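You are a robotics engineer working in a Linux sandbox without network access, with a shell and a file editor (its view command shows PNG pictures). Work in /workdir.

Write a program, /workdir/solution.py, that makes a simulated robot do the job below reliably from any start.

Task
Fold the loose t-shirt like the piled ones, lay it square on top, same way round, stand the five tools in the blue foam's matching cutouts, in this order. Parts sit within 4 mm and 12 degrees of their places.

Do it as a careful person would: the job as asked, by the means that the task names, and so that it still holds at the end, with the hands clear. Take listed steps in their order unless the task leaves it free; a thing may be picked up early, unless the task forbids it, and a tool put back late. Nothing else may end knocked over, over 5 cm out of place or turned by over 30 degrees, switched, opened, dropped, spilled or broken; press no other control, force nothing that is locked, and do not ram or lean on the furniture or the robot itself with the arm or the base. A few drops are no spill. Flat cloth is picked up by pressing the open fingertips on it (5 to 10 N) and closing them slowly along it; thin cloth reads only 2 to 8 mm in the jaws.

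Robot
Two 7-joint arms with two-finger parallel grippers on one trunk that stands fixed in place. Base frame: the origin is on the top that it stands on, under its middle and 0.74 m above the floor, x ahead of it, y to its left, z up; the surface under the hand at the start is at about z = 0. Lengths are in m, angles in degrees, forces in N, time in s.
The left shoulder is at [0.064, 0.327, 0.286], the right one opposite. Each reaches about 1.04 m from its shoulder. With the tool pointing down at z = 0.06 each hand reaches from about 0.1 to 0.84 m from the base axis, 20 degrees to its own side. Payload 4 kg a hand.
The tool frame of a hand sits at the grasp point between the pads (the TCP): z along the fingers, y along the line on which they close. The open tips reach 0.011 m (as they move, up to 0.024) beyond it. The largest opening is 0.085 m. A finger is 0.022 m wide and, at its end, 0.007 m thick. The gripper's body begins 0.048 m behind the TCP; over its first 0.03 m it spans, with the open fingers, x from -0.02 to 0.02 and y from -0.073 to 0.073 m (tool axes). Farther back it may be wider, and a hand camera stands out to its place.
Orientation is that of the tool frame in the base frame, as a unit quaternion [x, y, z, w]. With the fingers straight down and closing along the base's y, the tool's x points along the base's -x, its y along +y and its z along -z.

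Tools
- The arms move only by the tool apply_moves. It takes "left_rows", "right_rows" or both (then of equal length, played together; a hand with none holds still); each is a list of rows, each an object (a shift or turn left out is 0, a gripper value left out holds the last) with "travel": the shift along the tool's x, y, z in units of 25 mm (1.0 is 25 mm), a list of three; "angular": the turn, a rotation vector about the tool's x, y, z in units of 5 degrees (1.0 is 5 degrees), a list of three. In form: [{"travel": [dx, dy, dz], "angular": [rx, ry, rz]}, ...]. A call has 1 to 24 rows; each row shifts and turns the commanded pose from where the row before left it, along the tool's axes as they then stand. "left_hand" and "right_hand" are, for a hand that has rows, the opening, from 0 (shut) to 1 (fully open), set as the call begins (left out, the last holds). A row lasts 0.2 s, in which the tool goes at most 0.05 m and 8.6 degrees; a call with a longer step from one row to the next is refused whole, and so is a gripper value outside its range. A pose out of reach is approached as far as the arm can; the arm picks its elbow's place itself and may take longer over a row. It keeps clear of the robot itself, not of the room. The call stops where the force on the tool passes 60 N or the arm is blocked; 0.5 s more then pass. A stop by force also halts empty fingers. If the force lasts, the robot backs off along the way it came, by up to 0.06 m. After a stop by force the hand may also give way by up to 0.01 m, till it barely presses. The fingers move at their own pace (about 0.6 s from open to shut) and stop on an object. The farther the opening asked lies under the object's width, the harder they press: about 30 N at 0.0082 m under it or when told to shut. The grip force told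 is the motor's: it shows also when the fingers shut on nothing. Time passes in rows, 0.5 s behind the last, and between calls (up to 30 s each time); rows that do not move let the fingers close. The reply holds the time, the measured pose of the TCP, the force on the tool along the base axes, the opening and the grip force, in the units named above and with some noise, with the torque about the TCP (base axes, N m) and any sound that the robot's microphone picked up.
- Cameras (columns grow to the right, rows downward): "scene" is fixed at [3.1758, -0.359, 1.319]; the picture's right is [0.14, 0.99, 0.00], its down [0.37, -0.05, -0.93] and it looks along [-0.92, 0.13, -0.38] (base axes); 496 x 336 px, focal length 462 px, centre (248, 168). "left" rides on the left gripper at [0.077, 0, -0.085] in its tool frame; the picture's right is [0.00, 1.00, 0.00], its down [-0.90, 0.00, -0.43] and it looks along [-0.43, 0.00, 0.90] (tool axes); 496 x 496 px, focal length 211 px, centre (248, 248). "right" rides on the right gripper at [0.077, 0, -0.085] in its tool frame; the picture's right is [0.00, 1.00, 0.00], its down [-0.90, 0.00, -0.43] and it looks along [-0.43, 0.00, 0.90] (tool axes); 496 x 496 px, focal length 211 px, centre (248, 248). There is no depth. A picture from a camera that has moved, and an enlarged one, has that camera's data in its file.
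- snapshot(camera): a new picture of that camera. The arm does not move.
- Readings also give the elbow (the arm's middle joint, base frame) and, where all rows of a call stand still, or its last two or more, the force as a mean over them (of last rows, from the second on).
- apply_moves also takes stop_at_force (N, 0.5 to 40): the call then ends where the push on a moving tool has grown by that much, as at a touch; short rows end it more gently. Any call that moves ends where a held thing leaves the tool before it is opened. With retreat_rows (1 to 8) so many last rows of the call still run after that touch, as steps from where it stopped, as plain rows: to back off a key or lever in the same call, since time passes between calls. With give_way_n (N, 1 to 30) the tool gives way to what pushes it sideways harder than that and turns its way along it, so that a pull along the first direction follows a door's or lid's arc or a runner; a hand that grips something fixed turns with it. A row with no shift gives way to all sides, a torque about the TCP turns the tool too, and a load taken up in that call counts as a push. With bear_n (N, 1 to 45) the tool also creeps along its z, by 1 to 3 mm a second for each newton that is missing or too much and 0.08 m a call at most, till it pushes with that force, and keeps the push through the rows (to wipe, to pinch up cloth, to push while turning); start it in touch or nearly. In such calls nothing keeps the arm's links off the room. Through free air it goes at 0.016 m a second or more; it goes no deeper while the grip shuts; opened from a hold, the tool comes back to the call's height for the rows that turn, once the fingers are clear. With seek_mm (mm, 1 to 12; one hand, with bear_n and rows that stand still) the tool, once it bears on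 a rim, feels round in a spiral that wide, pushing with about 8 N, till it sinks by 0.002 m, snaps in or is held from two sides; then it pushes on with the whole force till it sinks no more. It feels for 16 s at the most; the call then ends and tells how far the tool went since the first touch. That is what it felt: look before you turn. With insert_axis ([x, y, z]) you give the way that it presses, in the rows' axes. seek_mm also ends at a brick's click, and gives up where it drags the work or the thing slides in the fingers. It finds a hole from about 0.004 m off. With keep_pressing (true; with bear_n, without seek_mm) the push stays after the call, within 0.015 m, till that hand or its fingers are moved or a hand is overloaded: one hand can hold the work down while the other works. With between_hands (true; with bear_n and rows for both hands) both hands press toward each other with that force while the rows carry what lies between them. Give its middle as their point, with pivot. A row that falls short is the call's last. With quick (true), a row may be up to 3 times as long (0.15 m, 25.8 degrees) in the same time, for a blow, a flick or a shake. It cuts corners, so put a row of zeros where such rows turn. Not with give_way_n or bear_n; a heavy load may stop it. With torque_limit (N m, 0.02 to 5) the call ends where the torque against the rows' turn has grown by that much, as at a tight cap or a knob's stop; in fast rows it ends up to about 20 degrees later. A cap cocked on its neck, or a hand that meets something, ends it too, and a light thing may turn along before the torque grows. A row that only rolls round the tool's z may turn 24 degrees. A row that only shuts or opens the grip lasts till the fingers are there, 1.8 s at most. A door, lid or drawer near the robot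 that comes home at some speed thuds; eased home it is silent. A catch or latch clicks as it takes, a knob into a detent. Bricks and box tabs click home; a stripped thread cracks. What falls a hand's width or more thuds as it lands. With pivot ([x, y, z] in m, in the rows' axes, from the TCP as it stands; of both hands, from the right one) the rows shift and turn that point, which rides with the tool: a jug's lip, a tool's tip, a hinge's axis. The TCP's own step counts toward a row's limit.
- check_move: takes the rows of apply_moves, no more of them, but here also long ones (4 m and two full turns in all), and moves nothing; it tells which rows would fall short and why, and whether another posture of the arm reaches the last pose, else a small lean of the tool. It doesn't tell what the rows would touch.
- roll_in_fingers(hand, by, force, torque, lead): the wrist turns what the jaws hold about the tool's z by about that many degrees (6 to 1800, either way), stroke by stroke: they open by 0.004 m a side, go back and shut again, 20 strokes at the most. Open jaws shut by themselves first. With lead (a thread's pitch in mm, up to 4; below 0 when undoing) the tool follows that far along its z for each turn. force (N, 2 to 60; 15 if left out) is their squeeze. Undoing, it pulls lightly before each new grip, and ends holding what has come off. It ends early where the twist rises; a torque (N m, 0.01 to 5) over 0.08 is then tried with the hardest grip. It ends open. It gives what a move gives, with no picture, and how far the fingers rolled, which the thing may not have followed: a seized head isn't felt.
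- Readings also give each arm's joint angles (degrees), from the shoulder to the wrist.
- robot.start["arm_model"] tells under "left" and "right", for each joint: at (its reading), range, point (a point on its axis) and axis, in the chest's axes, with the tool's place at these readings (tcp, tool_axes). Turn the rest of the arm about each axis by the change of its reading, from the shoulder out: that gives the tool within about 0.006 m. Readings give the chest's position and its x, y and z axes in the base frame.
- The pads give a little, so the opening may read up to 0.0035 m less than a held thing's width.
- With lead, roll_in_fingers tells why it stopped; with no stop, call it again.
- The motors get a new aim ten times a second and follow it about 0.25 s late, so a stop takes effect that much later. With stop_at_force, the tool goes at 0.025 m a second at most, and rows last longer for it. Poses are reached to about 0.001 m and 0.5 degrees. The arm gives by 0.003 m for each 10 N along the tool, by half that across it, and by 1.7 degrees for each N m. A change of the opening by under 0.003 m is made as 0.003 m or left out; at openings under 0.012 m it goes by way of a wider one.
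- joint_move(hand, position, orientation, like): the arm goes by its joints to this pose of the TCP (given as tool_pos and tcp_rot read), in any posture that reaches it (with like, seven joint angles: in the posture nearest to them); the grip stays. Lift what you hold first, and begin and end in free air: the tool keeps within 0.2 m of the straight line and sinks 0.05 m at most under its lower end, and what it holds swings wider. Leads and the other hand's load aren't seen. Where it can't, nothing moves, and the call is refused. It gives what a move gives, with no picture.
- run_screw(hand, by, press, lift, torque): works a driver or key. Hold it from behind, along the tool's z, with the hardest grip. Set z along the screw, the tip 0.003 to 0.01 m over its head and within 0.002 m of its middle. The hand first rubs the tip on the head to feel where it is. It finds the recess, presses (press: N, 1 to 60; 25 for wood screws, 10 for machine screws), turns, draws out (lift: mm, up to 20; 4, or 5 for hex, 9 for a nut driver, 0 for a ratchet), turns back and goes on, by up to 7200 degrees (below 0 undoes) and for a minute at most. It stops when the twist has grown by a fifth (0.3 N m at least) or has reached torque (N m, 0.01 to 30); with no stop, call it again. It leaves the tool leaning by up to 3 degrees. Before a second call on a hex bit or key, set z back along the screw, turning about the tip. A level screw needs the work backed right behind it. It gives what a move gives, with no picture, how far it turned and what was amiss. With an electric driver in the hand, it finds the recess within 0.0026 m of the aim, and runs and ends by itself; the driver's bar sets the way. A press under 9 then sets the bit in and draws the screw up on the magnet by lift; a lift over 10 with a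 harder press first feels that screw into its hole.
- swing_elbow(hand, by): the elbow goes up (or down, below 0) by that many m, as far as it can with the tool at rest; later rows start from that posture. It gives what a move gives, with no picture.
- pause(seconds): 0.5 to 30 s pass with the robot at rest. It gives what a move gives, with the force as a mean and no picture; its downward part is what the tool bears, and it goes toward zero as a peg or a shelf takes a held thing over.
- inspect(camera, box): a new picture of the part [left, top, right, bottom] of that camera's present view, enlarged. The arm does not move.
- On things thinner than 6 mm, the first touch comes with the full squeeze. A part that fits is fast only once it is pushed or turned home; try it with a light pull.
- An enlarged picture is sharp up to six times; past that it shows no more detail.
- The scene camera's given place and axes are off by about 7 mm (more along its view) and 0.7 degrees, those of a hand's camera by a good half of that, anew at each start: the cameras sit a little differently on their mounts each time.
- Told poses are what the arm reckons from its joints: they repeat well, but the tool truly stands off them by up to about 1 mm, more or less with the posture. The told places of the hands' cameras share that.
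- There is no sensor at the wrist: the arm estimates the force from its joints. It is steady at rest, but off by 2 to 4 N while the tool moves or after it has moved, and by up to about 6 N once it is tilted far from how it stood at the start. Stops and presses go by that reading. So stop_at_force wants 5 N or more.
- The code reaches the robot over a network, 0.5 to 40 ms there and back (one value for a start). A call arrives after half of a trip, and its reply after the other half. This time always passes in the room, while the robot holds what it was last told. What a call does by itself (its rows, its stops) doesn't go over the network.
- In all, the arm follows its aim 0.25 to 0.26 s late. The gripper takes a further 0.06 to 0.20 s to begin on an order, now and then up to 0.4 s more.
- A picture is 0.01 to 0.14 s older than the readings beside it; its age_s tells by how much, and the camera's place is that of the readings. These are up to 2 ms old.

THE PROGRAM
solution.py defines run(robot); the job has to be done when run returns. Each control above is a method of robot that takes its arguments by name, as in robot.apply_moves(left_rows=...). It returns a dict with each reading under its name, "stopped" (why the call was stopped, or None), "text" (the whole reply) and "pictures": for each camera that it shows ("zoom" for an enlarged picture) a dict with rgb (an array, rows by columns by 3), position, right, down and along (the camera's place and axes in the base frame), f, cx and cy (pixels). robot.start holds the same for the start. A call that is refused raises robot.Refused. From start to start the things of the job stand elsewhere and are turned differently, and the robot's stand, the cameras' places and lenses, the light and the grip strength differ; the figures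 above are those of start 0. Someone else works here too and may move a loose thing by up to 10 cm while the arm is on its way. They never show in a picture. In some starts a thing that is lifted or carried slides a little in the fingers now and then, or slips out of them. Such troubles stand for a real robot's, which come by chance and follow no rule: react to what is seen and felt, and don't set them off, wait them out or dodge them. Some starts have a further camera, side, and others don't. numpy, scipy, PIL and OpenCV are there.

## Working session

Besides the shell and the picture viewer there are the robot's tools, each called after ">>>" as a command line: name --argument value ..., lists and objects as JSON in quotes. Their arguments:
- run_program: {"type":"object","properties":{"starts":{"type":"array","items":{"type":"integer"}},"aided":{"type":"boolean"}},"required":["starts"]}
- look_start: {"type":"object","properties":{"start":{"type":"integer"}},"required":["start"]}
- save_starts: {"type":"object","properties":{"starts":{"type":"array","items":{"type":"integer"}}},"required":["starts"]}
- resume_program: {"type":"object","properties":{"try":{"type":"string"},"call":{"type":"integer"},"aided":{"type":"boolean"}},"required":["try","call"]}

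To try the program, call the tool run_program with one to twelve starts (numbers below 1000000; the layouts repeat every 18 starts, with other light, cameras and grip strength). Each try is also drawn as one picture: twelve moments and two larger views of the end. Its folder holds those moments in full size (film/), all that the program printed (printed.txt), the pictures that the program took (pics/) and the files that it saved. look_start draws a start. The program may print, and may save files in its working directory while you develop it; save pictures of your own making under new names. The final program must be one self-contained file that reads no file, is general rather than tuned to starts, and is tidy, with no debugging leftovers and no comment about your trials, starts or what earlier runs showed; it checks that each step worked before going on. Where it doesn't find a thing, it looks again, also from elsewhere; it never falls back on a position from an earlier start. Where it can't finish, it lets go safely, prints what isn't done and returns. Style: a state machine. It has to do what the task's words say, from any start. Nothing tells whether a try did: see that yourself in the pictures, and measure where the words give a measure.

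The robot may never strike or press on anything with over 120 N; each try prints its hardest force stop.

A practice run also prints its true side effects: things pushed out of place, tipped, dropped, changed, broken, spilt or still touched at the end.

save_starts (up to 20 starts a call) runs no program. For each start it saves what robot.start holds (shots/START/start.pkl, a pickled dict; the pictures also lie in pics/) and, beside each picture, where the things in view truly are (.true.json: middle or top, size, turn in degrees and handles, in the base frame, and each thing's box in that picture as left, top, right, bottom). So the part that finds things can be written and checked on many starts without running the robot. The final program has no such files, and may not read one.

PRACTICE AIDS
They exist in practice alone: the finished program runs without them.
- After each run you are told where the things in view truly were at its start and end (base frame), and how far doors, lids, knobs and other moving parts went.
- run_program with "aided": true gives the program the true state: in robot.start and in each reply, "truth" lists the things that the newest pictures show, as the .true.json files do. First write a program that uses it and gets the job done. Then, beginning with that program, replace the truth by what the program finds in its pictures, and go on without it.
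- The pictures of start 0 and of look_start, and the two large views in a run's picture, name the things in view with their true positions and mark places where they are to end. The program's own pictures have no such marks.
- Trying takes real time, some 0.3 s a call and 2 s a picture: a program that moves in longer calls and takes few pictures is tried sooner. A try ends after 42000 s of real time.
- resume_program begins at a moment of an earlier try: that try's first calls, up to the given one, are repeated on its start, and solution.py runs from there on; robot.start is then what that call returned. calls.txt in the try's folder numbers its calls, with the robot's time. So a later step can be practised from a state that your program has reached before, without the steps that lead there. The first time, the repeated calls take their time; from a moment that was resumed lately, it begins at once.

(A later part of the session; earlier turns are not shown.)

```bash
cd /workdir; cat fin/i_fold.py fin/j_job.py
```

```text
# ----------------------------------------------------------------------------------- folding

SHIRT_LENGTH = 0.654        # from the hem to the collar's tips, less what the fold takes
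HEM_GRIP_WIDTH, SHOULDER_GRIP_WIDTH = 0.429, 0.37
HALF_FOLD_LENGTH = 0.364
HALVE_RISE = 0.01           # of the left shoulder over the right one: it lengthens the side that is folded first
SIDE_LINE = 0.138           # from the shirt's middle to the line by which it is hung for the side folds
FOLD_GRIP, FOLD_STRETCH = 0.028, 0.012
FOLD_LEAN = 30              # the right hand has to lean this much over the pile, so it takes the fold leaning
LOST_GAP, WEAK_SQUEEZE = 0.0012, 12

# Ways of the fingertips in the drapes. SPREAD: (x, z, share of the sag that a bunched corner is given).
SPREAD_UP = [(0.38, 0.49, 0.7), (0.275, 0.705, 1)]
SPREAD_DOWN = [(0.285, 0.675, 1), (0.485, 0.55, 1), (0.605, 0.37, 1), (0.5, 0.25, 1), (0.6, 0.13, 0.7), (0.54, 0.05, 0)]
HALVE_UP = [(0.31, 0.4), (0.235, 0.635)]
HALVE_DOWN = [(0.255, 0.59), (0.465, 0.485), (0.605, 0.285), (0.42, 0.125)]
PILE_OUT = [(-0.1, 0.555), (0.157, 0.32)]       # (across the pile, z)
PILE_BACK = [(-0.12, 0.054)]


def pair(middle, across, width, z, facings, step=LONG_STEP, rise=0.0):
    """Poses of both hands on a line; the left one lies toward the heading across, and is higher by rise."""
    half = (width * heading(across) + rise * Z) / 2
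    return {hand: Pose(at_height(middle, z) + SIDE[hand] * half, facing, step=step)
            for hand, facing in zip(HANDS, facings)}


def leaning(poses, tilt, yaw):
    """The poses, with the right hand tilted against the heading yaw, and across it as its reach calls for."""
    tip = poses['right'].tip + 0.011 * np.sin(np.radians(tilt)) * Z
    extra = block(range(-30, 31), range(-35, 36), (0,))
    leans = (extra + tilt * X) @ turn(Z * (yaw + 180)).T
    toll = 20 * arm_angles('right', tip, leans)[3] + np.linalg.norm(extra * (2, 1, 0), axis=1)
    return {**poses, 'right': replace(poses['right'], tip=tip, lean=leans[np.argmin(toll)])}


class Folding:
    """The three drapes that fold the shirt."""

    def __init__(self, scene):
        self.scene, self.rig = scene, scene.rig
        self.holds = False
        self.hem_depth = 0.09       # how far under the collar's tips the hem of the halved shirt lies

    def pinch(self, places, facings, opening, force, tilt=0):
        """Takes up the cloth at a place for each hand; gives the middle between the grips, and their distance."""
        def poses(z, step):
            return leaning({hand: Pose(at_height(places[hand], z), facing, step=step)
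                            for hand, facing in zip(HANDS, facings)}, tilt, facings[0])

        goals = poses(0.16, LONG_STEP)
        for hand in sorted(HANDS, key=lambda h: -apart(goals[h].tip, self.rig.tip(OTHER[h]))):
            self.rig.travel(hand, goals[hand])
        low = 0.008 + fingertip_reach(opening) - TCP_TO_TIP
        self.rig.move(poses(0.06, LONG_STEP), poses(low, 0.025), fingers=opening)
        if any(self.scene.shirt.has_moved(self.rig.view(hand), places[hand]) for hand in HANDS):
            raise Setback('the shirt has moved')
        self.rig.stay(HANDS, rows=5, bear_n=force)
        self.rig.stay(HANDS, fingers=0, bear_n=force)
        for _ in range(3):
            weak = [hand for hand in HANDS if self.rig.squeeze(hand) < WEAK_SQUEEZE]
            if weak:
                self.rig.stay(weak, fingers=0.0125)
                self.rig.stay(weak, fingers=0)
        self.holds = True
        self.check_hold()
        tips = [self.rig.tip(hand) for hand in HANDS]
        return at_height(np.mean(tips, axis=0), 0), apart(*tips)

    def check_hold(self):
        if min(self.rig.gap(hand) for hand in HANDS) < LOST_GAP:
            raise Setback('the shirt is not in both hands')

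    def drape(self, *legs, settle=0):
        self.rig.move(*legs, settle=settle)
        self.check_hold()

    def let_go(self, opening=0.04):
        self.rig.stay(HANDS, fingers=opening)
        self.holds = False
        self.rig.move({hand: Pose(self.rig.tip(hand) + 0.12 * Z) for hand in HANDS})

    def put_down(self):
        """Lowers whatever of the shirt is held onto the table."""
        tips = {hand: self.rig.tip(hand) for hand in HANDS}
        middle, height = np.mean(list(tips.values()), axis=0), min(tip[2] for tip in tips.values())
        if height > 0.1:
            shift = vec(0.45, 0.05) - middle if height > 0.2 else 0 * Z
            with suppress(Setback):
                self.rig.move({hand: Pose(at_height(tip + shift, 0.06), step=0.035) for hand, tip in tips.items()})
        self.let_go()

    def spread(self):
        """Hangs the shirt by its hem and lays its shoulders down flat, with the rest in pleats behind them."""
        shirt = self.scene.look_at_shirt(vec(0.44, 0.26))
        corners, yaw = shirt.hem_corners()
        if not 0.3 < apart(*corners.values()) < 0.48 or abs(yaw) > 35:
            raise Setback('the hem is not in view')
        sag = {hand: 0.055 * (shirt.roughness(corners[hand]) > 0.19) for hand in HANDS}
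        places = {hand: corners[hand] - turn(Z * yaw) @ vec(0.02, 0.012 * SIDE[hand]) for hand in HANDS}
        middle, width = self.pinch(places, (yaw, yaw), 0.042, 7)

        def legs(way, step):
            return [{hand: Pose(vec(x, 0.01 + SIDE[hand] * HEM_GRIP_WIDTH / 2, z - share * sag[hand]), 0, step=step)
                     for hand in HANDS} for x, z, share in way]

        self.drape(pair(middle, yaw + 90, width + 0.015, 0.06, (yaw, yaw)))
        self.drape(pair(vec(0.48, 0.11), 90, 0.41, 0.28, (0, 0)), *legs(SPREAD_UP, LONG_STEP), settle=2)
        self.drape(*legs(SPREAD_DOWN, 0.04))
        self.let_go(WIDE_OPEN)

    def halve(self):
        """Hangs the shirt by its shoulders, lays its lower half down and the upper half back over it."""
        collar, yaw = self.scene.look_at_shirt(vec(0.4, 0.0)).collar(0.006)
        depth = neckline(SHOULDER_GRIP_WIDTH / 2) + 0.02
        places = {hand: collar + turn(Z * yaw) @ vec(depth, SIDE[hand] * SHOULDER_GRIP_WIDTH / 2) for hand in HANDS}
        middle, width = self.pinch(places, (yaw - 180, yaw + 180), 0.042, 7)
        facings, y = (-180, 180), -0.015
        self.drape(pair(middle + 0.02 * X, yaw + 90, width, 0.15, facings),
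                   *(pair(vec(x, y), 90, width, z, facings, rise=HALVE_RISE) for x, z in HALVE_UP), settle=2)
        self.drape(*(pair(vec(x, y), 90, width, z, facings, 0.042, HALVE_RISE) for x, z in HALVE_DOWN))
        lower = Cloth([self.rig.view(hand) for hand in HANDS], vec(0.35, y), 0.003)
        left, right = (lower.span(vec(0, y + side * SIDE_LINE), X)[0] for side in (1, -1))
        skew = np.clip(np.degrees((right - left) / (2 * SIDE_LINE)), -3.5, 3.5)
        tips = (left + right) / 2 - (2 * HALF_FOLD_LENGTH - SHIRT_LENGTH)
        end = np.clip(tips + depth - 0.007, 0.255, 0.33)
        self.drape(pair(vec(end, y), 90 + skew, width, 0.012, facings, 0.04))
        self.let_go()
        collar, yaw, _ = self.look_at_half()
        self.hem_depth = (vec(right, y - SIDE_LINE) - collar) @ heading(yaw)

    def look_at_half(self):
        """The halved shirt's collar, the heading from there to its stripe, and its length."""
        shirt = self.scene.look_at_shirt(vec(0.4, -0.015))
        collar, stripes = shirt.collar(0.012)[0], shirt.stripes()
        if not stripes:
            raise Setback('the halved shirt does not lie flat')
        yaw = (angle_of(stripes[0].centre - collar) + wrap(stripes[0].yaw + 90, 180)) / 2
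        return collar, yaw, shirt.span(collar, heading(yaw))[1]

    def lay_on_pile(self):
        """Hangs the halved shirt by a line beside its middle and drapes it on the pile, sides underneath."""
        collar, yaw, length = self.look_at_half()
        line = collar - SIDE_LINE * heading(yaw + 90)
        shoulder, fold = self.scene.shirt.span(line, heading(yaw))
        near, far = max(shoulder + 0.018, self.hem_depth + 0.014), fold - FOLD_GRIP
        places = {'left': line + near * heading(yaw), 'right': line + far * heading(yaw)}
        pile = self.scene.pile
        middle, width = self.pinch(places, (yaw, yaw + 175), 0.06, 10, FOLD_LEAN)
        target = pile.centre + (near + far - length) / 2 * heading(pile.yaw)

        def line_at(place, turned, z, step=0.045):
            poses = pair(place, turned + 180, width + FOLD_STRETCH, z, (turned, turned + 175), step)
            return leaning(poses, FOLD_LEAN, turned)

        def over_pile(across, z):
            return line_at(target + across * heading(pile.yaw + 90), pile.yaw, z, 0.04)

        self.drape(line_at(middle, yaw, 0.1), line_at(middle + 0.04 * Y, -45, 0.27),
                   line_at(vec(0.36, 0.04), pile.yaw, 0.45), line_at(vec(0.3, 0.17), pile.yaw, 0.59))
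        self.drape(over_pile(-0.13, 0.59), settle=2)
        for way in (PILE_OUT, PILE_BACK):
            self.drape(*(over_pile(across, z) for across, z in way))
        self.scene.shirt, self.scene.pile_top = None, 0.09
        self.let_go(0.034)
        self.rig.move({'right': Pose(vec(0.42, 0.1, 0.25), 60)}, {'right': ASIDE['right']})

    def check(self):
        """Whether the folded shirt lies square on the pile, by its outline and its stripe."""
        pile = self.scene.pile
        packet = Cloth([self.scene.look('left', pile.centre, 0.34, 0)], pile.centre, 0.06)
        beyond = (abs(pile.local(packet.outline)) - (FOLDED_LENGTH / 2, FOLDED_WIDTH / 2)).max(axis=1)
        centred = any(abs(pile.local(stripe.centre) - (STRIPE_ON_PILE, 0)).max() < 0.025 for stripe in packet.stripes())
        if np.percentile(beyond, 95) > 0.015 or beyond.max() > 0.03 or not centred:
            raise Setback('the shirt does not lie square on the pile')


# ----------------------------------------------------------------------------- state machine

class Job:
    """Each state is a method that begins by looking and raises Setback if it did not work; then it is tried again."""

    # state: (tries, next state, next state once the tries are used up, what is then left undone)
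    STATES = {
        'calibrate': (3, 'survey', 'retire', 'the whole job'),
        'survey': (2, 'park_tools', 'retire', 'the whole job'),
        'park_tools': (8, 'clear_foam', 'stand_tools', 'folding the shirt'),
        'clear_foam': (3, 'spread', 'return_foam', 'folding the shirt'),
        'spread': (4, 'halve', 'return_foam', 'folding the shirt'),
        'halve': (3, 'fetch_pile', 'return_foam', 'folding the shirt'),
        'fetch_pile': (3, 'lay_on_pile', 'return_pile', 'laying the shirt on the pile'),
        'lay_on_pile': (3, 'check_fold', 'return_pile', 'laying the shirt on the pile'),
        'check_fold': (1, 'return_pile', 'return_pile', 'laying the shirt square'),
        'return_pile': (3, 'return_foam', 'return_foam', 'putting the pile back'),
        'return_foam': (3, 'stand_tools', 'stand_tools', 'putting the foam back'),
        'stand_tools': (10, 'retire', 'retire', 'standing all tools in the foam'),
        'retire': (2, None, None, 'drawing the hands back'),
    }

    def __init__(self, robot):
        self.rig = Rig(robot)
        self.scene = Scene(self.rig)
        self.tools, self.folding = ToolWork(self.scene), Folding(self.scene)
        self.foam_home = self.pile_home = None
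        self.queue = list(TOOLS)

    def run(self):
        state, failures, undone = 'calibrate', 0, []
        while state:
            tries, after_success, after_failure, task = self.STATES[state]
            try:
                getattr(self, state)()
                state, failures = after_success, 0
            except Setback as setback:
                print(f'{state}: {setback}')
                self.let_go()
                failures += 1
                if failures == tries:
                    undone.append(task)
                    state, failures = after_failure, 0
        print('Not done: ' + '; '.join(undone) if undone else 'Done.')

    def let_go(self):
        """Puts down what the hands hold, and lifts them clear."""
        with suppress(Setback):
            if self.tools.grasp:
                self.tools.put_aside()
            if self.folding.holds:
                self.folding.put_down()
        for hand in HANDS:
            with suppress(Setback):
                if self.rig.tip(hand)[2] < SAFE_HEIGHT - 0.015:
                    self.rig.stay([hand], fingers=self.rig.gap(hand) + 0.008)
                    self.rig.rise([hand])

    def calibrate(self):
        for hand in HANDS:
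            self.rig.travel(hand, ASIDE[hand])
            self.rig.view(hand)
        for hand in HANDS:
            self.scene.calibrate(hand)

    def survey(self):
        self.scene.look_at_foam('right')
        self.scene.survey_tools()
        self.scene.look_at_pile()
        self.scene.look_at_shirt(vec(0.44, 0.26))

    def park_tools(self):
        def order(tool):
            sighting = self.scene.sightings.get(tool.name)
            return (0, sighting.centre[1]) if sighting and sighting.centre[1] < 0.15 else (1, -TOOLS.index(tool))

        for tool in sorted(TOOLS, key=order):
            if not self.tools.is_parked(tool):
                self.tools.park(tool)

    def clear_foam(self):
        self.foam_home = self.foam_home or self.scene.look_at_foam('right').outline
        self.tools.drag_foam(replace(self.foam_home, centre=vec(0.115, -0.115), yaw=90))

    def spread(self):
        self.folding.spread()

    def halve(self):
        self.folding.halve()

    def fetch_pile(self):
        """Slides the pile beside the shirt, turned so that both hands reach along its side."""
        self.pile_home = self.pile_home or replace(self.scene.look_at_pile())
        edge = min(self.scene.shirt.outline[:, 1].max(), 0.28)
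        goal = replace(self.pile_home, centre=vec(0.425, max(0.475, edge + 0.21)), yaw=-87)
        slide_pile(self.scene, goal, (0.013, 0.013, 4.5), (-0.08, 0.67, edge, 1.05))

    def lay_on_pile(self):
        self.folding.lay_on_pile()

    def check_fold(self):
        self.folding.check()

    def return_pile(self):
        if self.pile_home:
            slide_pile(self.scene, self.pile_home, (0.014, 0.014, 6), (-0.1, 0.67, 0.1, 1.05))

    def return_foam(self):
        if self.foam_home:
            self.tools.drag_foam(self.foam_home)

    def stand_tools(self):
        """A tool that gives trouble goes to the end of the queue. At last all are looked at once more."""
        for tool in list(self.queue):
            self.queue.append(self.queue.pop(0))
            if not self.tools.is_seated(tool):
                self.tools.insert(tool)
        for tool in TOOLS:
            self.tools.check_seat(tool)

    def retire(self):
        for hand in HANDS:
            self.rig.withdraw(hand)


def run(robot):
    Job(robot).run()
```

```bash
cd /workdir; cat fin/a_base.py fin/b_view.py fin/c_tools.py
```

```text
"""Fold the loose t-shirt onto its pile, then stand the five tools in the foam's cutouts.

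The shirt is folded in the air, in three two-handed drapes: by the hem to spread its shoulders,
by the shoulders to halve it, and by one side edge to fold the sides under while it goes down on
the pile. That needs a clear table and the pile within reach of both hands, so tools, foam and
pile are moved first, and foam and pile are put back afterwards. Everything is found with the
hand cameras. Lengths are in m and angles in degrees; the class Job holds the state machine.
"""
from contextlib import suppress
from dataclasses import dataclass, replace

import cv2
import numpy as np
from scipy.ndimage import distance_transform_edt, map_coordinates
from scipy.optimize import least_squares, minimize
from scipy.spatial.transform import Rotation

HANDS = ('left', 'right')
SIDE = {'left': 1, 'right': -1}
X, Y, Z = np.eye(3)
TABLE = (-0.17, 0.60, -0.40, 1.00)      # regions are (x from, x to, y from, y to)


class Setback(Exception):
    """A step did not work as it should."""


# ---------------------------------------------------------------------------------- geometry

def vec(x, y, z=0.0):
    return np.array([x, y, z], float)


def at_height(point, z):
    return vec(point[0], point[1], z)


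def heading(angle):
    return vec(np.cos(np.radians(angle)), np.sin(np.radians(angle)))


def angle_of(v):
    return np.degrees(np.arctan2(v[1], v[0]))


def apart(a, b):
    """Distance on the table."""
    return np.hypot(a[0] - b[0], a[1] - b[1])


def wrap(angle, period=360):
    return (angle + period / 2) % period - period / 2


def turn(rotation_vector):
    return Rotation.from_rotvec(rotation_vector, degrees=True).as_matrix()


def turn_between(a, b):
    """The rotation vector from axes a to axes b, in a's axes."""
    return Rotation.from_matrix(a.T @ b).as_rotvec(degrees=True)


def around(point, half):
    return point[0] - half, point[0] + half, point[1] - half, point[1] + half


def inside(point, region, margin=0.0):
    x, y = point[..., 0], point[..., 1]
    return ((x > region[0] + margin) & (x < region[1] - margin)
            & (y > region[2] + margin) & (y < region[3] - margin))


def block(xs, ys, zs):
    return np.array([[x, y, z] for x in xs for y in ys for z in zs])


def prism(length, width, corner, low, high):
    """Corners of an upright prism with rounded edges; a cylinder if corner is half the width."""
    rim = np.array([heading(a)[:2] for a in np.arange(7.5, 360, 15)])
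    rim = np.sign(rim) * (np.array([length, width]) / 2 - corner) + rim * corner
    return np.array([[x, y, z] for x, y in rim for z in (low, high)])


def fingertip_reach(gap):
    """How far the fingertips reach beyond the TCP at this opening."""
    return np.sqrt(0.05706 ** 2 - (gap / 2 - 0.005) ** 2) - 0.032


# ---------------------------------------------------------------------------------- pictures

# Tests on r = log(red / green) and b = log(blue / green), which are 0 on the table,
# and on the brightness v, which is 1 there.
COLOURS = {
    'cloth': lambda r, b, v: (r - b / 2 > 0.3) & (r + b / 5 > 0) & (r > 0.08) & (b < 0.02),
    'orange': lambda r, b, v: (b < -0.13) & (r > -0.2) & (v > 0.4),
    'red': lambda r, b, v: (r > 0.3) & (b > -0.32) & (b < 0.3) & (v > 0.4),
    'purple': lambda r, b, v: (r > 0.04) & (b > 0.27) & (r + b > 0.45),
    'green': lambda r, b, v: (r < -0.3) & (b < 0.22),
    'yellow': lambda r, b, v: (b < -0.36) & (r < np.maximum(-b / 5, -b / 2 - 0.2)) & (r > -0.35) & (v > 0.3),
    'blue': lambda r, b, v: (r < -0.25) & (b > 0.35),
    'black': lambda r, b, v: (v < 0.33 + 1.2 * np.clip(b, 0, 0.18)) & (r < 0.5) & (r > -0.3),
    'white': lambda r, b, v: (b > 0.09) & (b < 0.5) & (abs(r + 0.1) < 0.18) & (v > 0.45),
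    'table': lambda r, b, v: (abs(r) < 0.1) & (abs(b) < 0.1) & (v > 0.4) & (v < 1.15),
}


def colour_mask(tones, *names):
    return np.any([COLOURS[name](*np.moveaxis(tones, -1, 0)) for name in names], axis=0)


def chroma(rgb):
    return np.log((rgb[..., ::2] + 8) / (rgb[..., 1:2] + 8))


def closed(mask, size):
    disc = cv2.getStructuringElement(cv2.MORPH_ELLIPSE, (int(size) | 1,) * 2)
    return cv2.morphologyEx(mask.astype(np.uint8), cv2.MORPH_CLOSE, disc) > 0


def opened(mask, size):
    return ~closed(~mask, size)


def outlines(mask):
    """Outer contours of a mask's patches, the largest first."""
    found = cv2.findContours(mask.astype(np.uint8), cv2.RETR_EXTERNAL, cv2.CHAIN_APPROX_NONE)[0]
    return sorted(found, key=cv2.contourArea, reverse=True)


def paint_hull(canvas, pixels, value):
    hull = cv2.convexHull(np.round(np.clip(pixels, -2e4, 2e4) * 16).astype(np.int32))
    cv2.fillConvexPoly(canvas, hull, value, cv2.LINE_8, 4)


class View:
    """A hand camera's picture, placed in the base frame."""

    def __init__(self, picture, tcp, axes, gap, mount, tint):
        self.rgb = np.asarray(picture['rgb'], np.float32)
        self.focal = picture['f']
        self.middle = np.array([picture['cx'], picture['cy']]) - 0.5
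        told = np.array([picture['right'], picture['down'], picture['along']]).T
        self.told = np.array(picture['position']), Rotation.from_matrix(told).as_matrix()
        self.remount(mount)
        self.clear = self.past_the_hand(tcp, axes, gap)
        self.retint(tint)

    def remount(self, mount):
        """Corrects the told place by a shift and a turn in the camera's own axes."""
        position, axes = self.told
        self.position, self.axes = position + axes @ mount[:3], axes @ turn(mount[3:])

    def retint(self, tint):
        smooth = cv2.GaussianBlur(self.rgb, (0, 0), 0.5 + self.focal / 1000)
        self.tones = np.dstack([chroma(smooth) - tint[:2], smooth.max(axis=2) / tint[2]]).astype(np.float32)

    def past_the_hand(self, tcp, axes, gap):
        """The pixels that the hand itself doesn't hide."""
        half, tip = gap / 2, fingertip_reach(gap)
        pad = block((-0.013, 0.013), (half - 0.002, half + 0.012), (tip + 0.002, -0.04))
        links = np.vstack([block((0.0, 0.017), (half, half + 0.022), (tip - 0.045,)),
                           block((0.0, 0.02), (0.005, 0.075), (-0.064, -0.085))])
        palm = block((-0.03, 0.02), (-0.05, 0.05), (-0.052, -0.085))
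        canvas = np.ones(self.rgb.shape[:2], np.uint8)
        for part in (pad, links, pad * (1, -1, 1), links * (1, -1, 1), palm):
            paint_hull(canvas, self.pixels(tcp + part @ axes.T), 0)
        return canvas > 0

    def pixels(self, points):
        local = (points - self.position) @ self.axes
        return self.middle + self.focal * local[..., :2] / np.maximum(local[..., 2:], 1e-3)

    def points(self, pixels, z):
        """Where the pixels' rays come down to the height z."""
        flat = (np.asarray(pixels, float) - self.middle) / self.focal
        rays = np.concatenate([flat, np.ones_like(flat[..., :1])], axis=-1) @ self.axes.T
        return self.position + rays * (z - self.position[2]) / np.minimum(rays[..., 2:], -1e-3)


class Plan:
    """A level plane as seen from above, put together from views. Rows run along x, columns along y."""

    def __init__(self, views, region, z, cell=0.001):
        self.origin, self.cell = vec(region[0], region[2], z), cell
        x, y = np.meshgrid(np.arange(*region[:2], cell), np.arange(*region[2:], cell), indexing='ij')
        self.grid = np.dstack([x, y, np.full_like(x, z)])
        self.rgb, self.tones = np.zeros((2,) + self.grid.shape, np.float32)
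        nearest = np.full(x.shape, np.inf)
        for view in views:
            pixels = view.pixels(self.grid).astype(np.float32)
            distance = np.linalg.norm(self.grid - view.position, axis=2)
            shown = cv2.remap(view.clear.astype(np.uint8), pixels, None, cv2.INTER_NEAREST) > 0
            better = shown & (distance < nearest)
            nearest[better] = distance[better]
            for mine, its in ((self.rgb, view.rgb), (self.tones, view.tones)):
                mine[better] = cv2.remap(its, pixels, None, cv2.INTER_LINEAR, None, cv2.BORDER_REPLICATE)[better]
        self.seen = np.isfinite(nearest)

    def mask(self, *colours):
        return colour_mask(self.tones, *colours) & self.seen

    def points(self, contour):
        columns, rows = np.reshape(contour, (-1, 2)).T
        return self.origin + self.cell * np.column_stack([rows, columns, np.zeros(len(rows))])

    def filled(self, contour):
        return cv2.drawContours(np.zeros(self.seen.shape, np.uint8), [contour], -1, 1, -1) > 0


def table_tint(view):
    """The table's colour and brightness in this camera, from a view that shows mostly table."""
    plan = Plan([view], TABLE, 0.0, 0.004)
    rgb = plan.rgb[plan.seen & (plan.rgb.min(axis=2) > 50)]
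    tones = np.column_stack([chroma(rgb), rgb.max(axis=1)])
    return np.median(tones[(abs(tones[:, :2] - (0.15, -0.25)) < 0.25).all(axis=1)], axis=0)


@dataclass
class Patch:
    """A rectangle on the table; yaw is the heading of its long side."""
    centre: np.ndarray
    yaw: float
    length: float
    width: float
    corner: float = 0.0

    def local(self, points):
        return ((points - self.centre) @ turn(Z * self.yaw))[..., :2]

    def distance(self, points):
        beyond = abs(self.local(points)) - (self.length / 2, self.width / 2) + self.corner
        return np.maximum(np.linalg.norm(np.maximum(beyond, 0), axis=-1) - self.corner, 0)


def patch_of(points, trim=0.0):
    """The rectangle round an outline; trim leaves out that percentage of it on each side."""
    def spans(yaw):
        return np.percentile((points @ turn(Z * yaw))[:, :2], (trim, 100 - trim), axis=0)

    rough = cv2.minAreaRect(np.float32(points[:, :2] * 1000))[2]
    yaw = min(rough + np.arange(-8, 8.1, 0.25), key=lambda a: np.prod(np.ptp(spans(a), axis=0)))
    size = np.ptp(spans(yaw), axis=0)
    centre = turn(Z * yaw) @ vec(*spans(yaw).mean(axis=0))
    return Patch(centre, wrap(yaw + 90 * (size[1] > size[0]), 180), size.max(), size.min())


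# -------------------------------------------------------------------------------------- foam

FOAM_SIZE, FOAM_TOP, FOAM_FLOOR = (0.19, 0.144), 0.022, 0.008


@dataclass
class Foam:
    outline: Patch
    cutouts: dict       # a Patch for each tool

    @property
    def whole(self):
        return np.allclose((self.outline.length, self.outline.width), FOAM_SIZE, atol=0.007)

    def has_moved(self, view):
        """Whether a later view, in which a held tool may hide some of it, shows it elsewhere."""
        plan = Plan([view], around(self.outline.centre, 0.24), FOAM_TOP)
        rays = plan.grid - view.position
        on_table = view.position + rays * view.position[2] / -rays[..., 2:]
        way_down = [self.outline.distance(plan.grid + share * (on_table - plan.grid)) for share in (0, 0.5, 1)]
        astray = plan.mask('blue') & (np.min(way_down, axis=0) > 0.003) & inside(on_table, TABLE)
        return opened(astray, 3).sum() * plan.cell ** 2 > 0.0002


def find_foam(view):
    rough = Plan([view], TABLE, FOAM_TOP, 0.003)
    patches = outlines(closed(rough.mask('blue'), 3))
    if not patches or cv2.contourArea(patches[0]) * rough.cell ** 2 < 0.006:
        return None
    patch = patch_of(rough.points(patches[0]))
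    plan = Plan([view], around(patch.centre, 0.14), FOAM_TOP, 0.0004)
    blue = plan.mask('blue') & (patch.distance(plan.grid) < 0.01)
    blueness, light = plan.rgb[..., 2] - plan.rgb[..., 0], plan.rgb[..., 1]
    sure = opened(blue & (light > 0.6 * np.median(light[blue])), 13).astype(np.float32)
    top = blue
    for value in (blueness, light):     # the walls are blue too, but darker than the top near them
        usual = cv2.blur(value * sure, (41, 41)) / (cv2.blur(sure, (41, 41)) + 1e-6)
        top = top & (value > 0.72 * usual)
    whole = plan.filled(cv2.convexHull(np.vstack(outlines(opened(top, 7)))))
    foam = Foam(patch_of(plan.points(outlines(whole)[0]), 6), {})
    for contour in outlines(opened(whole & ~top, 9)):
        hole = patch_of(plan.points(contour), 4)
        for tool in TOOLS:
            play = np.array([hole.length, hole.width]) - tool.size[:2]
            if (play > -0.001).all() and (play < 0.008).all():
                if tool.round:
                    hole.centre = at_height(plan.grid[plan.filled(contour)].mean(axis=0), 0)
                foam.cutouts[tool.name] = hole
    return foam


def fit_mount(views, foams):
    """The camera's error on its mount that makes all views agree about the cutouts, and what is left."""
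    if min(len(foam.cutouts) for foam in foams) < 3:
        raise Setback('too few cutouts seen')
    pixels = {tool.name: [(view, view.pixels(at_height(foam.cutouts[tool.name].centre, FOAM_TOP)))
                          for view, foam in zip(views, foams) if tool.name in foam.cutouts] for tool in TOOLS}
    usual = np.array([0.004] * 3 + [0.4] * 3)

    def misfit(mount):
        for view in views:
            view.remount(mount)
        places = [np.array([view.points(pixel, FOAM_TOP) for view, pixel in seen]) for seen in pixels.values() if seen]
        return np.append(np.vstack([place - place.mean(axis=0) for place in places]), 0.0003 * mount / usual)

    fit = least_squares(misfit, np.zeros(6), x_scale=usual)
    return fit.x, abs(misfit(fit.x)[:-6]).max()


# ------------------------------------------------------------------------------------- tools

@dataclass
class Tool:
    name: str
    size: tuple         # length, width and height when it stands
    grip: float         # how far above its foot the fingertips take it
    parts: list         # (colour, corners over its foot) of convex parts, the most telling first
    marks: tuple = ()   # further colours that show on it

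    @property
    def round(self):
        return self.size[0] == self.size[1]

    @property
    def rests(self):
        """The ways it can lie on a level top, standing first."""
        return [turn(r) for r in ([0 * Z, 90 * Y] if self.round else [0 * Z, 90 * Y, 90 * X, 180 * X])]


BUTTON_RADIUS, RING_HEIGHT = 0.007, 0.018      # of the penlight
SHACKLE_LEG = prism(0.006, 0.006, 0.003, 0.044, 0.068)
TOOLS = [
    Tool('level', (0.09, 0.018, 0.034), 0.019,
         [('red', prism(0.09, 0.018, 0.002, 0, 0.032)), ('yellow', prism(0.03, 0.008, 0.001, 0.029, 0.034))]),
    Tool('tape', (0.06, 0.05, 0.034), 0.016,
         [('purple', prism(0.06, 0.05, 0.016, 0, 0.033)), ('white', prism(0.026, 0.018, 0.001, 0.033, 0.034))]),
    Tool('jar', (0.044, 0.044, 0.057), 0.028,
         [('green', prism(0.044, 0.044, 0.022, 0.046, 0.057)), ('white', prism(0.042, 0.042, 0.021, 0, 0.046))]),
    Tool('penlight', (0.031, 0.031, 0.072), 0.039,
         [('black', prism(0.024, 0.024, 0.012, 0.016, 0.07)), ('black', prism(0.031, 0.031, 0.0155, 0, 0.016)),
          ('orange', prism(0.014, 0.014, 0.007, 0.07, 0.072))], ('white',)),
    Tool('padlock', (0.038, 0.022, 0.076), 0.022,
         [('yellow', prism(0.038, 0.022, 0.002, 0, 0.044)), ('white', SHACKLE_LEG + 0.012 * X),
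          ('white', SHACKLE_LEG - 0.012 * X), ('white', prism(0.024, 0.006, 0.003, 0.068, 0.076))], ('cloth',)),
]


@dataclass
class Sighting:
    tool: Tool
    centre: np.ndarray
    axes: np.ndarray
    quality: float = 0.0

    @property
    def stands(self):
        return self.axes[2, 2] > 0.9

    @property
    def height(self):
        return abs(self.axes[2]) @ self.tool.size

    @property
    def foot(self):
        return self.centre - Z * self.height / 2

    @property
    def footprint(self):
        """Its place on the table. The fingers close across the width; a tool that lies points with its top."""
        across, along = sorted(np.argsort(abs(self.axes[2]))[:2])
        if along != 2 or self.tool.size[across] > 0.07:
            across, along = along, across
        width = self.tool.size[across]
        corner = width / 2 if self.tool.round and self.stands else 0.0
        return Patch(self.centre, angle_of(self.axes[:, along]), self.tool.size[along], width, corner)

    @property
    def obstacle(self):
        return self.footprint, self.foot[2] + self.height

    def parts(self):
        """The corners of its parts, as far as they rise out of a cutout that it may stand in."""
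        lowest = (-np.inf, -np.inf, FOAM_TOP if np.isclose(self.foot[2], FOAM_FLOOR) else 0.0)
        return [np.maximum(self.centre + (corners - Z * self.tool.size[2] / 2) @ self.axes.T, lowest)
                for _, corners in self.tool.parts]


class Match:
    """Scores poses of a tool by how well its drawn parts cover their colours near a patch of the view."""

    def __init__(self, view, tool, patch):
        self.view, self.tool = view, tool
        reach = 0.075 * view.focal / view.position[2]
        middle = patch.reshape(-1, 2).mean(axis=0)
        self.corner = np.maximum(middle - reach, 0).astype(int)
        window = np.s_[self.corner[1]:int(middle[1] + reach), self.corner[0]:int(middle[0] + reach)]
        tones, self.clear = view.tones[window], view.clear[window]
        colours = [colour for colour, _ in tool.parts]
        self.own = colour_mask(tones, colours[0]) & self.clear
        foreign = ~colour_mask(tones, *colours, *tool.marks)
        self.weights = np.array([0] + [1 if colour == colours[0] else 0.5 for colour in colours])
        self.merit = np.zeros((len(colours) + 1,) + foreign.shape, np.float32)
        for k, colour in enumerate(colours, 1):
            merit = self.own - 1.0 * foreign if colour == colours[0] else colour_mask(tones, colour) / 2 - self.own / 4
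            self.merit[k] = cv2.GaussianBlur(merit * self.clear, (0, 0), reach / 100)
        self.patch = cv2.drawContours(np.zeros(foreign.shape, np.uint8), [patch - self.corner], -1, 1, -1) > 0
        self.middle = np.argwhere(self.patch).mean(axis=0)[::-1] + self.corner

    def draw(self, sighting):
        canvas = np.zeros(self.clear.shape, np.uint8)
        parts = sighting.parts()
        toward = (self.view.position - sighting.centre) @ sighting.axes[:, 2]
        for k in np.argsort([corners[:, 2].mean() * toward for _, corners in self.tool.parts]):
            paint_hull(canvas, self.view.pixels(parts[k]) - self.corner, int(k) + 1)
        return canvas

    def score(self, sighting):
        canvas = self.draw(sighting)
        rows, columns = np.nonzero(canvas)
        return self.merit[canvas[rows, columns], rows, columns].sum()

    def fit(self, rest, floor):
        """The best pose for one way of resting on a top at the height floor."""
        def pose(x, y, yaw):
            return Sighting(self.tool, vec(x, y, floor + abs(rest[2]) @ self.tool.size / 2), turn(Z * yaw) @ rest)

        def on_patch(yaw, share):
            part = pose(0, 0, yaw).parts()[0].mean(axis=0) * (share, share, 1)
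            return np.append((self.view.points(self.middle, part[2]) - part)[:2], yaw)

        yaws = [0] if self.tool.round and rest[2, 2] > 0.9 else np.arange(0, 360, 15)
        best = max((on_patch(yaw, share) for yaw in yaws for share in (1, 0.4)), key=lambda p: self.score(pose(*p)))
        for step in (1, 0.25):
            simplex = best + np.vstack([np.zeros(3), np.diag([0.004, 0.004, 8]) * step])
            best = minimize(lambda p: -self.score(pose(*p)), best, method='Nelder-Mead',
                            options={'initial_simplex': simplex, 'maxfev': 60}).x
        found = pose(*best)
        canvas = self.draw(found)
        possible = self.weights[canvas[self.clear]].sum() + (self.own & self.patch & (canvas == 0)).sum()
        found.quality = self.score(found) / (possible + 1)
        return self.right_way_round(found) if self.tool.name in ('level', 'tape') and rest[2, 0] < -0.9 else found

    def right_way_round(self, sighting):
        """A box on its end has the same outline either way round, so the mark on its top has to tell."""
        ways = [sighting, replace(sighting, axes=turn(180 * Z) @ sighting.axes)]
        hidden, shown = sorted(ways, key=lambda s: (self.view.position - s.centre) @ s.axes[:, 2])
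        mark = self.draw(shown) == 2
        return shown if (mark & ~self.own).sum() > 0.25 * mark.sum() else hidden


def find_button(view, tool, rests_at):
    """The standing penlight, known by its orange button in a black ring; its shadow can look like the rest of it."""
    black = colour_mask(view.tones, 'black', 'white').astype(float)     # glare turns it grey
    for contour in outlines(colour_mask(view.tones, 'orange')):
        pixels = contour.reshape(-1, 2)
        for _, floor in rests_at(view.points(pixels.mean(axis=0), tool.size[2]))[:1]:
            rim = view.points(pixels, floor + tool.size[2])
            middle = rim.mean(axis=0)
            spokes = np.linalg.norm(rim - middle, axis=1, keepdims=True)
            if len(rim) > 12 and (abs(spokes - BUTTON_RADIUS) < 0.002).all():
                ring = view.pixels(middle + (rim - middle) * 0.01 / spokes)
                quality = map_coordinates(black, ring.T[::-1], order=0).mean()
                if quality > 0.6:
                    return Sighting(tool, middle - Z * tool.size[2] / 2, np.eye(3), quality)
    return None


def shows_ring(view, sighting):
    """Whether the penlight's bright ring is about where this sighting has it: a shadow has none."""
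    toward = angle_of((view.position - sighting.centre) @ sighting.axes)
    arc = np.array([heading(toward + angle) for angle in range(-40, 41, 10)]) * sighting.tool.size[0] / 2
    heights = RING_HEIGHT - sighting.tool.size[2] / 2 + np.arange(-14, 15) / 1000
    pixels = view.pixels(sighting.centre + (arc + heights[:, None, None] * Z) @ sighting.axes.T)
    light = np.median(map_coordinates(view.tones[..., 2], pixels.T[::-1], order=1, mode='nearest'), axis=0)
    return (light[7:-7] > 1.6 * np.maximum(light[:-14], light[14:]) + 0.05).any()


def find_tool(view, tool, rests_at):
    """The best sighting of the tool, or None. rests_at(place) lists the (axes, floor) that it may have there."""
    standing = tool.name == 'penlight' and find_button(view, tool, rests_at)
    if standing:
        return standing
    per_metre = view.focal / view.position[2]
    cloth = opened(closed(colour_mask(view.tones, 'cloth'), 0.008 * per_metre), 0.03 * per_metre)
    mask = colour_mask(view.tones, tool.parts[0][0]) & view.clear & ~cloth
    found = []
    for patch in outlines(opened(closed(mask, 0.011 * per_metre), 0.005 * per_metre)):
        rim = view.points(patch.reshape(-1, 2), tool.size[2] / 2)
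        rests = rests_at(rim.mean(axis=0))
        if rests and 0.0003 < cv2.contourArea(np.float32(rim[:, :2])) < 0.009:
            match = Match(view, tool, patch)
            found += [match.fit(rest, floor) for rest, floor in rests]
    if tool.name == 'penlight':
        found += [replace(s, axes=s.axes @ turn(180 * X)) for s in found if not s.stands]
        found = [s for s in found if s.quality > 0.3 and shows_ring(view, s)]
    else:
        found = [s for s in found if s.quality > 0.42]
    return max(found, key=lambda s: s.quality + 0.05 * s.stands, default=None)
```

```bash
cd /workdir; cat fin/e_motion.py fin/f_scene.py
```

```text
# ------------------------------------------------------------------------------------ motion

SHOULDER = {hand: vec(0.06, 0.33 * SIDE[hand], 0.286) for hand in HANDS}
MAST = vec(-0.03, 0)
UPPER_ARM, FOREARM, WRIST_TO_TIP, TCP_TO_TIP = 0.4208, 0.3143, 0.3335, 0.024
WIDE_OPEN, LONG_STEP, SAFE_HEIGHT = 0.085, 0.048, 0.15
OTHER = dict(zip(HANDS, reversed(HANDS)))


@dataclass
class Pose:
    """Where a hand's shut fingertips are, which way its camera faces and where its fingers lean to.

    The lean is a level vector in degrees. Without a facing the hand keeps its own, and without
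    a lean it leans no more than its reach calls for. step is the length of the rows that lead here.
    """
    tip: np.ndarray
    facing: float = None
    lean: np.ndarray = None
    step: float = LONG_STEP


ASIDE = {'left': Pose(vec(0.42, 0.56, 0.28), 20), 'right': Pose(vec(0.38, -0.42, 0.28), 0)}


def hand_axes(facing, lean):
    return turn(np.cross(lean, Z)) @ turn(Z * facing) @ np.diag([1, -1, -1])


def azimuth(hand, point):
    return angle_of(point - SHOULDER[hand])


def handy(hand, point, facing, period=180):
    """The facing, give or take whole periods, that is nearest to the arm's own heading."""
    return azimuth(hand, point) + wrap(facing - azimuth(hand, point), period)


def nearer_hand(point):
    return 'left' if point[1] > 0.15 else 'right'


def arm_angles(hand, tip, lean):
    """Shoulder, elbow and wrist angle for tips and leans, and how far these overstep their range."""
    tilt = np.radians(np.linalg.norm(lean, axis=-1, keepdims=True))
    fingers = np.radians(lean) * np.sinc(tilt / np.pi) - Z * np.cos(tilt)
    x, y, up = np.moveaxis(tip - WRIST_TO_TIP * fingers - SHOULDER[hand], -1, 0)
    out, span = np.hypot(x, y), np.sqrt(x * x + y * y + up * up)
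    outward = np.degrees(np.arcsin((fingers[..., 0] * x + fingers[..., 1] * y) / out))

    def corner(a, b, opposite):
        return np.degrees(np.arccos(np.clip((a * a + b * b - opposite * opposite) / (2 * a * b), -1, 1)))

    elbow = 180 - corner(UPPER_ARM, FOREARM, span)
    forearm = np.degrees(np.arctan2(out, up)) + corner(span, FOREARM, UPPER_ARM)
    wrist = 180 - outward - forearm
    strain = sum(np.maximum(excess, 0) for excess in (500 * (span - 0.705), elbow - 138, abs(wrist) - 106))
    return forearm - elbow, elbow, wrist, strain


def least_lean(hand, tip):
    """The least lean with which the arm reaches the tip."""
    tilts = np.arange(-40, 70.1, 0.25)
    leans = np.outer(tilts, heading(azimuth(hand, tip)))
    return leans[np.argmin(20 * arm_angles(hand, tip, leans)[3] + abs(tilts))]


def blend(hand, start, goal, share):
    """The pose that lies a share of the way from start to goal."""
    tip = start.tip + share * (goal.tip - start.tip)
    facing = start.facing if goal.facing is None else start.facing + share * (goal.facing - start.facing)
    if goal.lean is None:
        return Pose(tip, facing, least_lean(hand, tip) + (1 - share) * (start.lean - least_lean(hand, start.tip)))
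    return Pose(tip, facing, start.lean + share * (goal.lean - start.lean))


def frame(pose):
    """The TCP and the tool's axes for a pose."""
    axes = hand_axes(pose.facing, pose.lean)
    return pose.tip - TCP_TO_TIP * axes[:, 2], axes


def row_ends(hand_poses, leg):
    """The poses of the hands after each row of a leg, spaced by the rows' limits."""
    goals = {hand: leg.get(hand, pose) for hand, pose in hand_poses.items()}
    shares, effort = np.linspace(0, 1, 21), np.full(20, 1e-9)
    for hand, goal in goals.items():
        frames = [frame(blend(hand, hand_poses[hand], goal, share)) for share in shares]
        for k, (a, b) in enumerate(zip(frames, frames[1:])):
            shift, turned = np.linalg.norm(b[0] - a[0]), np.linalg.norm(turn_between(a[1], b[1]))
            effort[k] = max(effort[k], shift / goal.step, turned / 7.5)
    total = np.append(0, np.cumsum(effort))
    marks = np.linspace(0, total[-1], int(total[-1] * 0.999) + 2)[1:]
    return [{hand: blend(hand, hand_poses[hand], goal, share) for hand, goal in goals.items()}
            for share in np.interp(marks, total, shares)]


class Rig:
    """The robot's hands and their cameras."""

    def __init__(self, robot):
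        self.robot, self.now = robot, dict(robot.start)
        self.mount = {hand: np.zeros(6) for hand in HANDS}
        self.tint = {}

    def call(self, control, **arguments):
        try:
            reply = getattr(self.robot, control)(**arguments)
        except self.robot.Refused as refusal:
            raise Setback(f'{control} was refused: {refusal}') from refusal
        self.now.update(reply)
        return reply

    def frame(self, hand):
        return np.array(self.now[f'{hand}_tool_pos']), Rotation.from_quat(self.now[f'{hand}_tcp_rot']).as_matrix()

    def pose(self, hand):
        tcp, axes = self.frame(hand)
        fingers = axes[:, 2]
        lean = np.degrees(np.arccos(np.clip(-fingers[2], -1, 1))) * heading(angle_of(fingers))
        facing = angle_of(turn(np.cross(Z, lean)) @ axes[:, 0])
        tip = tcp + TCP_TO_TIP * fingers
        return Pose(tip, handy(hand, tip, facing, 360), lean)

    def tip(self, hand):
        return self.pose(hand).tip

    def gap(self, hand):
        return self.now[f'{hand}_finger_gap']

    def squeeze(self, hand):
        return self.now[f'{hand}_gripper_force']

    def rows(self, hand, poses):
        frames = [self.frame(hand)] + [frame(pose) for pose in poses]
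        return [{'travel': ((b[0] - a[0]) @ a[1] / 0.025).tolist(), 'angular': (turn_between(a[1], b[1]) / 5).tolist()}
                for a, b in zip(frames, frames[1:])]

    def move(self, *legs, fingers=None, settle=0, touch=None):
        """Goes along the legs, each a dict of poses by hand. With touch (N), tells whether one ended the move."""
        way = [{hand: self.pose(hand) for leg in legs for hand in leg}]
        for leg in legs:
            way += row_ends(way[-1], leg)
        way = way[1:] + way[-1:] * settle
        for first in range(0, len(way), 24):
            part = way[first:first + 24]
            arguments = {'stop_at_force': touch} if touch else {}
            for hand in part[0]:
                arguments[f'{hand}_rows'] = self.rows(hand, [poses[hand] for poses in part])
                if fingers is not None and not first:
                    arguments[f'{hand}_hand'] = min(1.0, fingers / WIDE_OPEN)
            stopped = self.call('apply_moves', **arguments)['stopped']
            if stopped and touch and 'as was asked' in stopped:
                return True
            if stopped or any(np.linalg.norm(self.tip(hand) - pose.tip) > 0.03 for hand, pose in part[-1].items()):
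                raise Setback(stopped or 'a hand fell short of its way')
        return False

    def stay(self, hands, fingers=None, rows=1, **options):
        """Rows that stand still, while the fingers work or the hands press."""
        for hand in hands:
            options[f'{hand}_rows'] = [{'travel': [0, 0, 0]}] * rows
            if fingers is not None:
                options[f'{hand}_hand'] = min(1.0, fingers / WIDE_OPEN)
        self.call('apply_moves', **options)

    def rise(self, hands, z=SAFE_HEIGHT):
        low = {hand: Pose(at_height(self.tip(hand), z)) for hand in hands if self.tip(hand)[2] < z - 0.015}
        if low:
            self.move(low)

    def travel(self, hand, goal):
        """Takes an empty hand to a pose in free air, and opens it; a long way goes by the joints."""
        if apart(self.tip(hand), goal.tip) > 0.03:
            self.rise([hand])
        start = self.pose(hand)
        goal = blend(hand, start, goal, 1.0)
        twisted = abs(self.now[f'{hand}_joint angles'][2]) > 30
        if twisted or apart(start.tip, goal.tip) > 0.45 or abs(goal.facing - start.facing) > 120:
            self.rise([hand])
            tcp, axes = frame(replace(goal, tip=at_height(goal.tip, max(goal.tip[2], SAFE_HEIGHT))))
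            bearing = azimuth(hand, goal.tip)
            shoulder, elbow, wrist, _ = arm_angles(hand, goal.tip, goal.lean)
            like = [-SIDE[hand] * bearing, shoulder, 0, elbow, 0, wrist, SIDE[hand] * wrap(bearing - goal.facing)]
            self.call('joint_move', hand=hand, position=tcp.tolist(), like=[float(angle) for angle in like],
                      orientation=Rotation.from_matrix(axes).as_quat().tolist())
        self.move({hand: goal}, fingers=WIDE_OPEN)

    def withdraw(self, hand):
        if np.linalg.norm(self.tip(hand) - ASIDE[hand].tip) > 0.03:
            self.travel(hand, ASIDE[hand])

    def view(self, hand, place=None, half=None):
        """A new view from the hand; with half, an enlarged one of that much round the place."""
        def placed(picture):
            return View(picture, *self.frame(hand), self.gap(hand), self.mount[hand], self.tint.get(hand, Z))

        view = placed(self.call('snapshot', camera=hand)['pictures'][hand])
        if hand not in self.tint:
            self.tint[hand] = table_tint(view)
            view.retint(self.tint[hand])
        if half is None:
            return view
        size = np.array(view.clear.shape[::-1])
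        reach = min(1.1 * half * view.focal / (view.position[2] - place[2]), size.min() / 2)
        middle = np.clip(view.pixels(place), reach, size - reach)
        box = [int(edge) for edge in (*(middle - reach), *(middle + reach))]
        return placed(self.call('inspect', camera=hand, box=box)['pictures']['zoom'])


# ----------------------------------------------------------------------------------- looking

# Places from which the whole table can be searched, those where things mostly lie first.
STATIONS = [vec(x, y) for x, y in ((0.45, -0.24), (0.45, 0.0), (0.46, 0.56), (0.46, 0.8),
                                   (0.45, 0.28), (0.2, 0.0), (0.16, 0.63), (0.16, 0.86))]
PILE_STATIONS = [vec(0.25, 0.73), vec(0.42, 0.6), vec(0.42, 0.35)]
ROBOT_FEET = [MAST, *SHOULDER.values()]


class Scene:
    """What is known about the things on the table, and the ways of looking at them."""

    def __init__(self, rig):
        self.rig = rig
        self.foam = self.pile = self.shirt = None
        self.pile_top = PILE_TOP
        self.sightings = {}

    def obstacles(self, besides=None):
        """(shape, height) of everything known, besides one tool."""
        tools = [s.obstacle for s in self.sightings.values() if s.tool is not besides]
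        others = [(self.foam.outline, FOAM_TOP), (self.pile, self.pile_top), (self.shirt, 0.06)]
        return tools + [(shape, top) for shape, top in others if shape]

    def foam_leeway(self):
        """(shape, height) of what the foam and the tools in it may take up, should someone move it."""
        outline = self.foam.outline
        tops = [s.obstacle[1] for s in self.sightings.values() if outline.distance(s.centre) == 0]
        leeway = replace(outline, length=outline.length + 0.2, width=outline.width + 0.2, corner=0.1)
        return leeway, max([FOAM_TOP, *tops])

    def look(self, hand, place, z, facing=None, back=0.0, half=None):
        """A view with the fingertips at the height z, and by back short of the place."""
        bearing = azimuth(hand, place)
        facing = bearing if facing is None else handy(hand, place, facing, 360)
        tip = at_height(place - back * heading(facing), z)
        tip += max(0.0, 0.24 - apart(tip, SHOULDER[hand])) * heading(bearing)
        self.rig.withdraw(OTHER[hand])
        self.rig.travel(hand, Pose(tip, facing))
        return self.rig.view(hand, place, half)

    def look_at_foam(self, hand):
        """Finds the foam anew: near where it is thought to be, or else anywhere on the table."""
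        known = [(self.foam.outline.centre, side) for side in (0, 60, -60)] if self.foam else []
        for place, side in known + [(place, 0) for place in STATIONS[1::-1] + STATIONS[2:]]:
            rough = find_foam(self.look(hand, place, 0.2, azimuth(hand, place) + side, back=0.05))
            if rough and apart(rough.outline.centre, place) > 0.04:
                self.look(hand, rough.outline.centre, 0.2, back=0.05)
            foam = rough and find_foam(self.rig.view(hand, rough.outline.centre, 0.13))
            if foam and foam.whole:
                self.note_foam(foam)
                return foam
        raise Setback('the foam is not in view')

    def note_foam(self, foam):
        """Notes where the foam is. Its cutouts, seen or not, and the tools in them have gone along with it."""
        old, self.foam = self.foam or foam, foam
        turned = wrap(foam.outline.yaw - old.outline.yaw, 180)

        def moved(point):
            return foam.outline.centre + turn(Z * turned) @ (point - old.outline.centre)

        if len(foam.cutouts) < len(TOOLS):
            foam.cutouts.update({name: replace(cutout, centre=moved(cutout.centre), yaw=cutout.yaw + turned)
                                 for name, cutout in old.cutouts.items()})
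        for sighting in self.sightings.values():
            if old.outline.distance(sighting.centre) == 0:
                sighting.centre, sighting.axes = moved(sighting.centre), turn(Z * turned) @ sighting.axes

    def calibrate(self, hand):
        """Finds how the hand's camera sits on its mount, from views of the foam from all round."""
        place = self.look_at_foam(hand).outline.centre
        views = [self.look(hand, place, z, azimuth(hand, place) + side, back, 0.16)
                 for side, z, back in ((-90, 0.15, 0.05), (0, 0.22, 0.0), (90, 0.15, 0.05), (0, 0.13, 0.07))]
        foams = [find_foam(view) for view in views]
        if not all(foams):
            raise Setback('the foam is not in view')
        mount, misfit = fit_mount(views, foams)
        if misfit > 0.0015:
            raise Setback('the views of the foam disagree')
        self.rig.mount[hand] = mount

    def look_at_pile(self):
        """Finds the pile anew: near where it is thought to be, or else anywhere on its side of the table."""
        known = [(self.pile.centre, facing) for facing in (0, 60)] if self.pile else []
        for place, facing in known + [(place, 0) for place in PILE_STATIONS]:
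            view = self.look('left', place, 0.34, facing)
            with suppress(Setback):
                pile = find_pile(view, place) if self.pile_top == PILE_TOP else find_stack(view, self.pile)
                if pile:
                    self.pile = pile
                    return pile
        raise Setback('the pile is not in view')

    def look_at_shirt(self, place):
        """Looks with both hands, from the two sides of the place."""
        goals = {hand: Pose(at_height(place + 0.17 * SIDE[hand] * Y, 0.3), 0) for hand in HANDS}
        for hand in sorted(HANDS, key=lambda h: -apart(goals[h].tip, self.rig.tip(OTHER[h]))):
            self.rig.travel(hand, goals[hand])
        self.shirt = Cloth([self.rig.view(hand) for hand in HANDS], place, 0.005, self.pile)
        return self.shirt

    def spot(self, tool, view, place, radius):
        """The tool in this view, if it is within the radius of the place."""
        def rests_at(point):
            if apart(point, place) > radius or not inside(point, TABLE, -0.03):
                return []
            if min(apart(point, foot) for foot in ROBOT_FEET) < 0.12:
                return []
            under = [(self.foam.outline, FOAM_TOP), (self.pile, self.pile_top)]
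            floor = max([top for shape, top in under if shape and shape.distance(point) == 0], default=0.0)
            sunk = [(np.eye(3), FOAM_FLOOR)] if floor == FOAM_TOP else []
            return sunk + [(rest, floor) for rest in tool.rests]

        return find_tool(view, tool, rests_at)

    def survey_tools(self):
        for facing in (0, 50):
            for place in STATIONS:
                missing = [tool for tool in TOOLS if tool.name not in self.sightings]
                if not missing:
                    return
                view = self.look(nearer_hand(place), place, 0.25, facing, back=0.03, half=0.17)
                self.sightings.update({s.tool.name: s for s in (self.spot(t, view, place, 0.2) for t in missing) if s})

    def look_closely(self, rough):
        hand, place = nearer_hand(rough.centre), rough.centre
        facing = None if rough.footprint.corner else handy(hand, place, rough.footprint.yaw)
        view = self.look(hand, place, max(0.14, rough.foot[2] + 0.11), facing, back=0.02, half=0.08)
        return self.spot(rough.tool, view, place, 0.035)

    def locate(self, tool):
        """A close sighting of the tool: where it was last, or else wherever a search finds it."""
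        last = self.sightings.get(tool.name)
        found = last and self.look_closely(last)
        places = sorted(STATIONS + [last.centre], key=lambda p: apart(p, last.centre)) if last else STATIONS
        for place in places:
            if found:
                break
            rough = self.spot(tool, self.look(nearer_hand(place), place, 0.25, back=0.03, half=0.19), place, 0.25)
            found = rough and self.look_closely(rough)
        if not found:
            raise Setback(f'the {tool.name} is not in view')
        self.sightings[tool.name] = found
        return found
```

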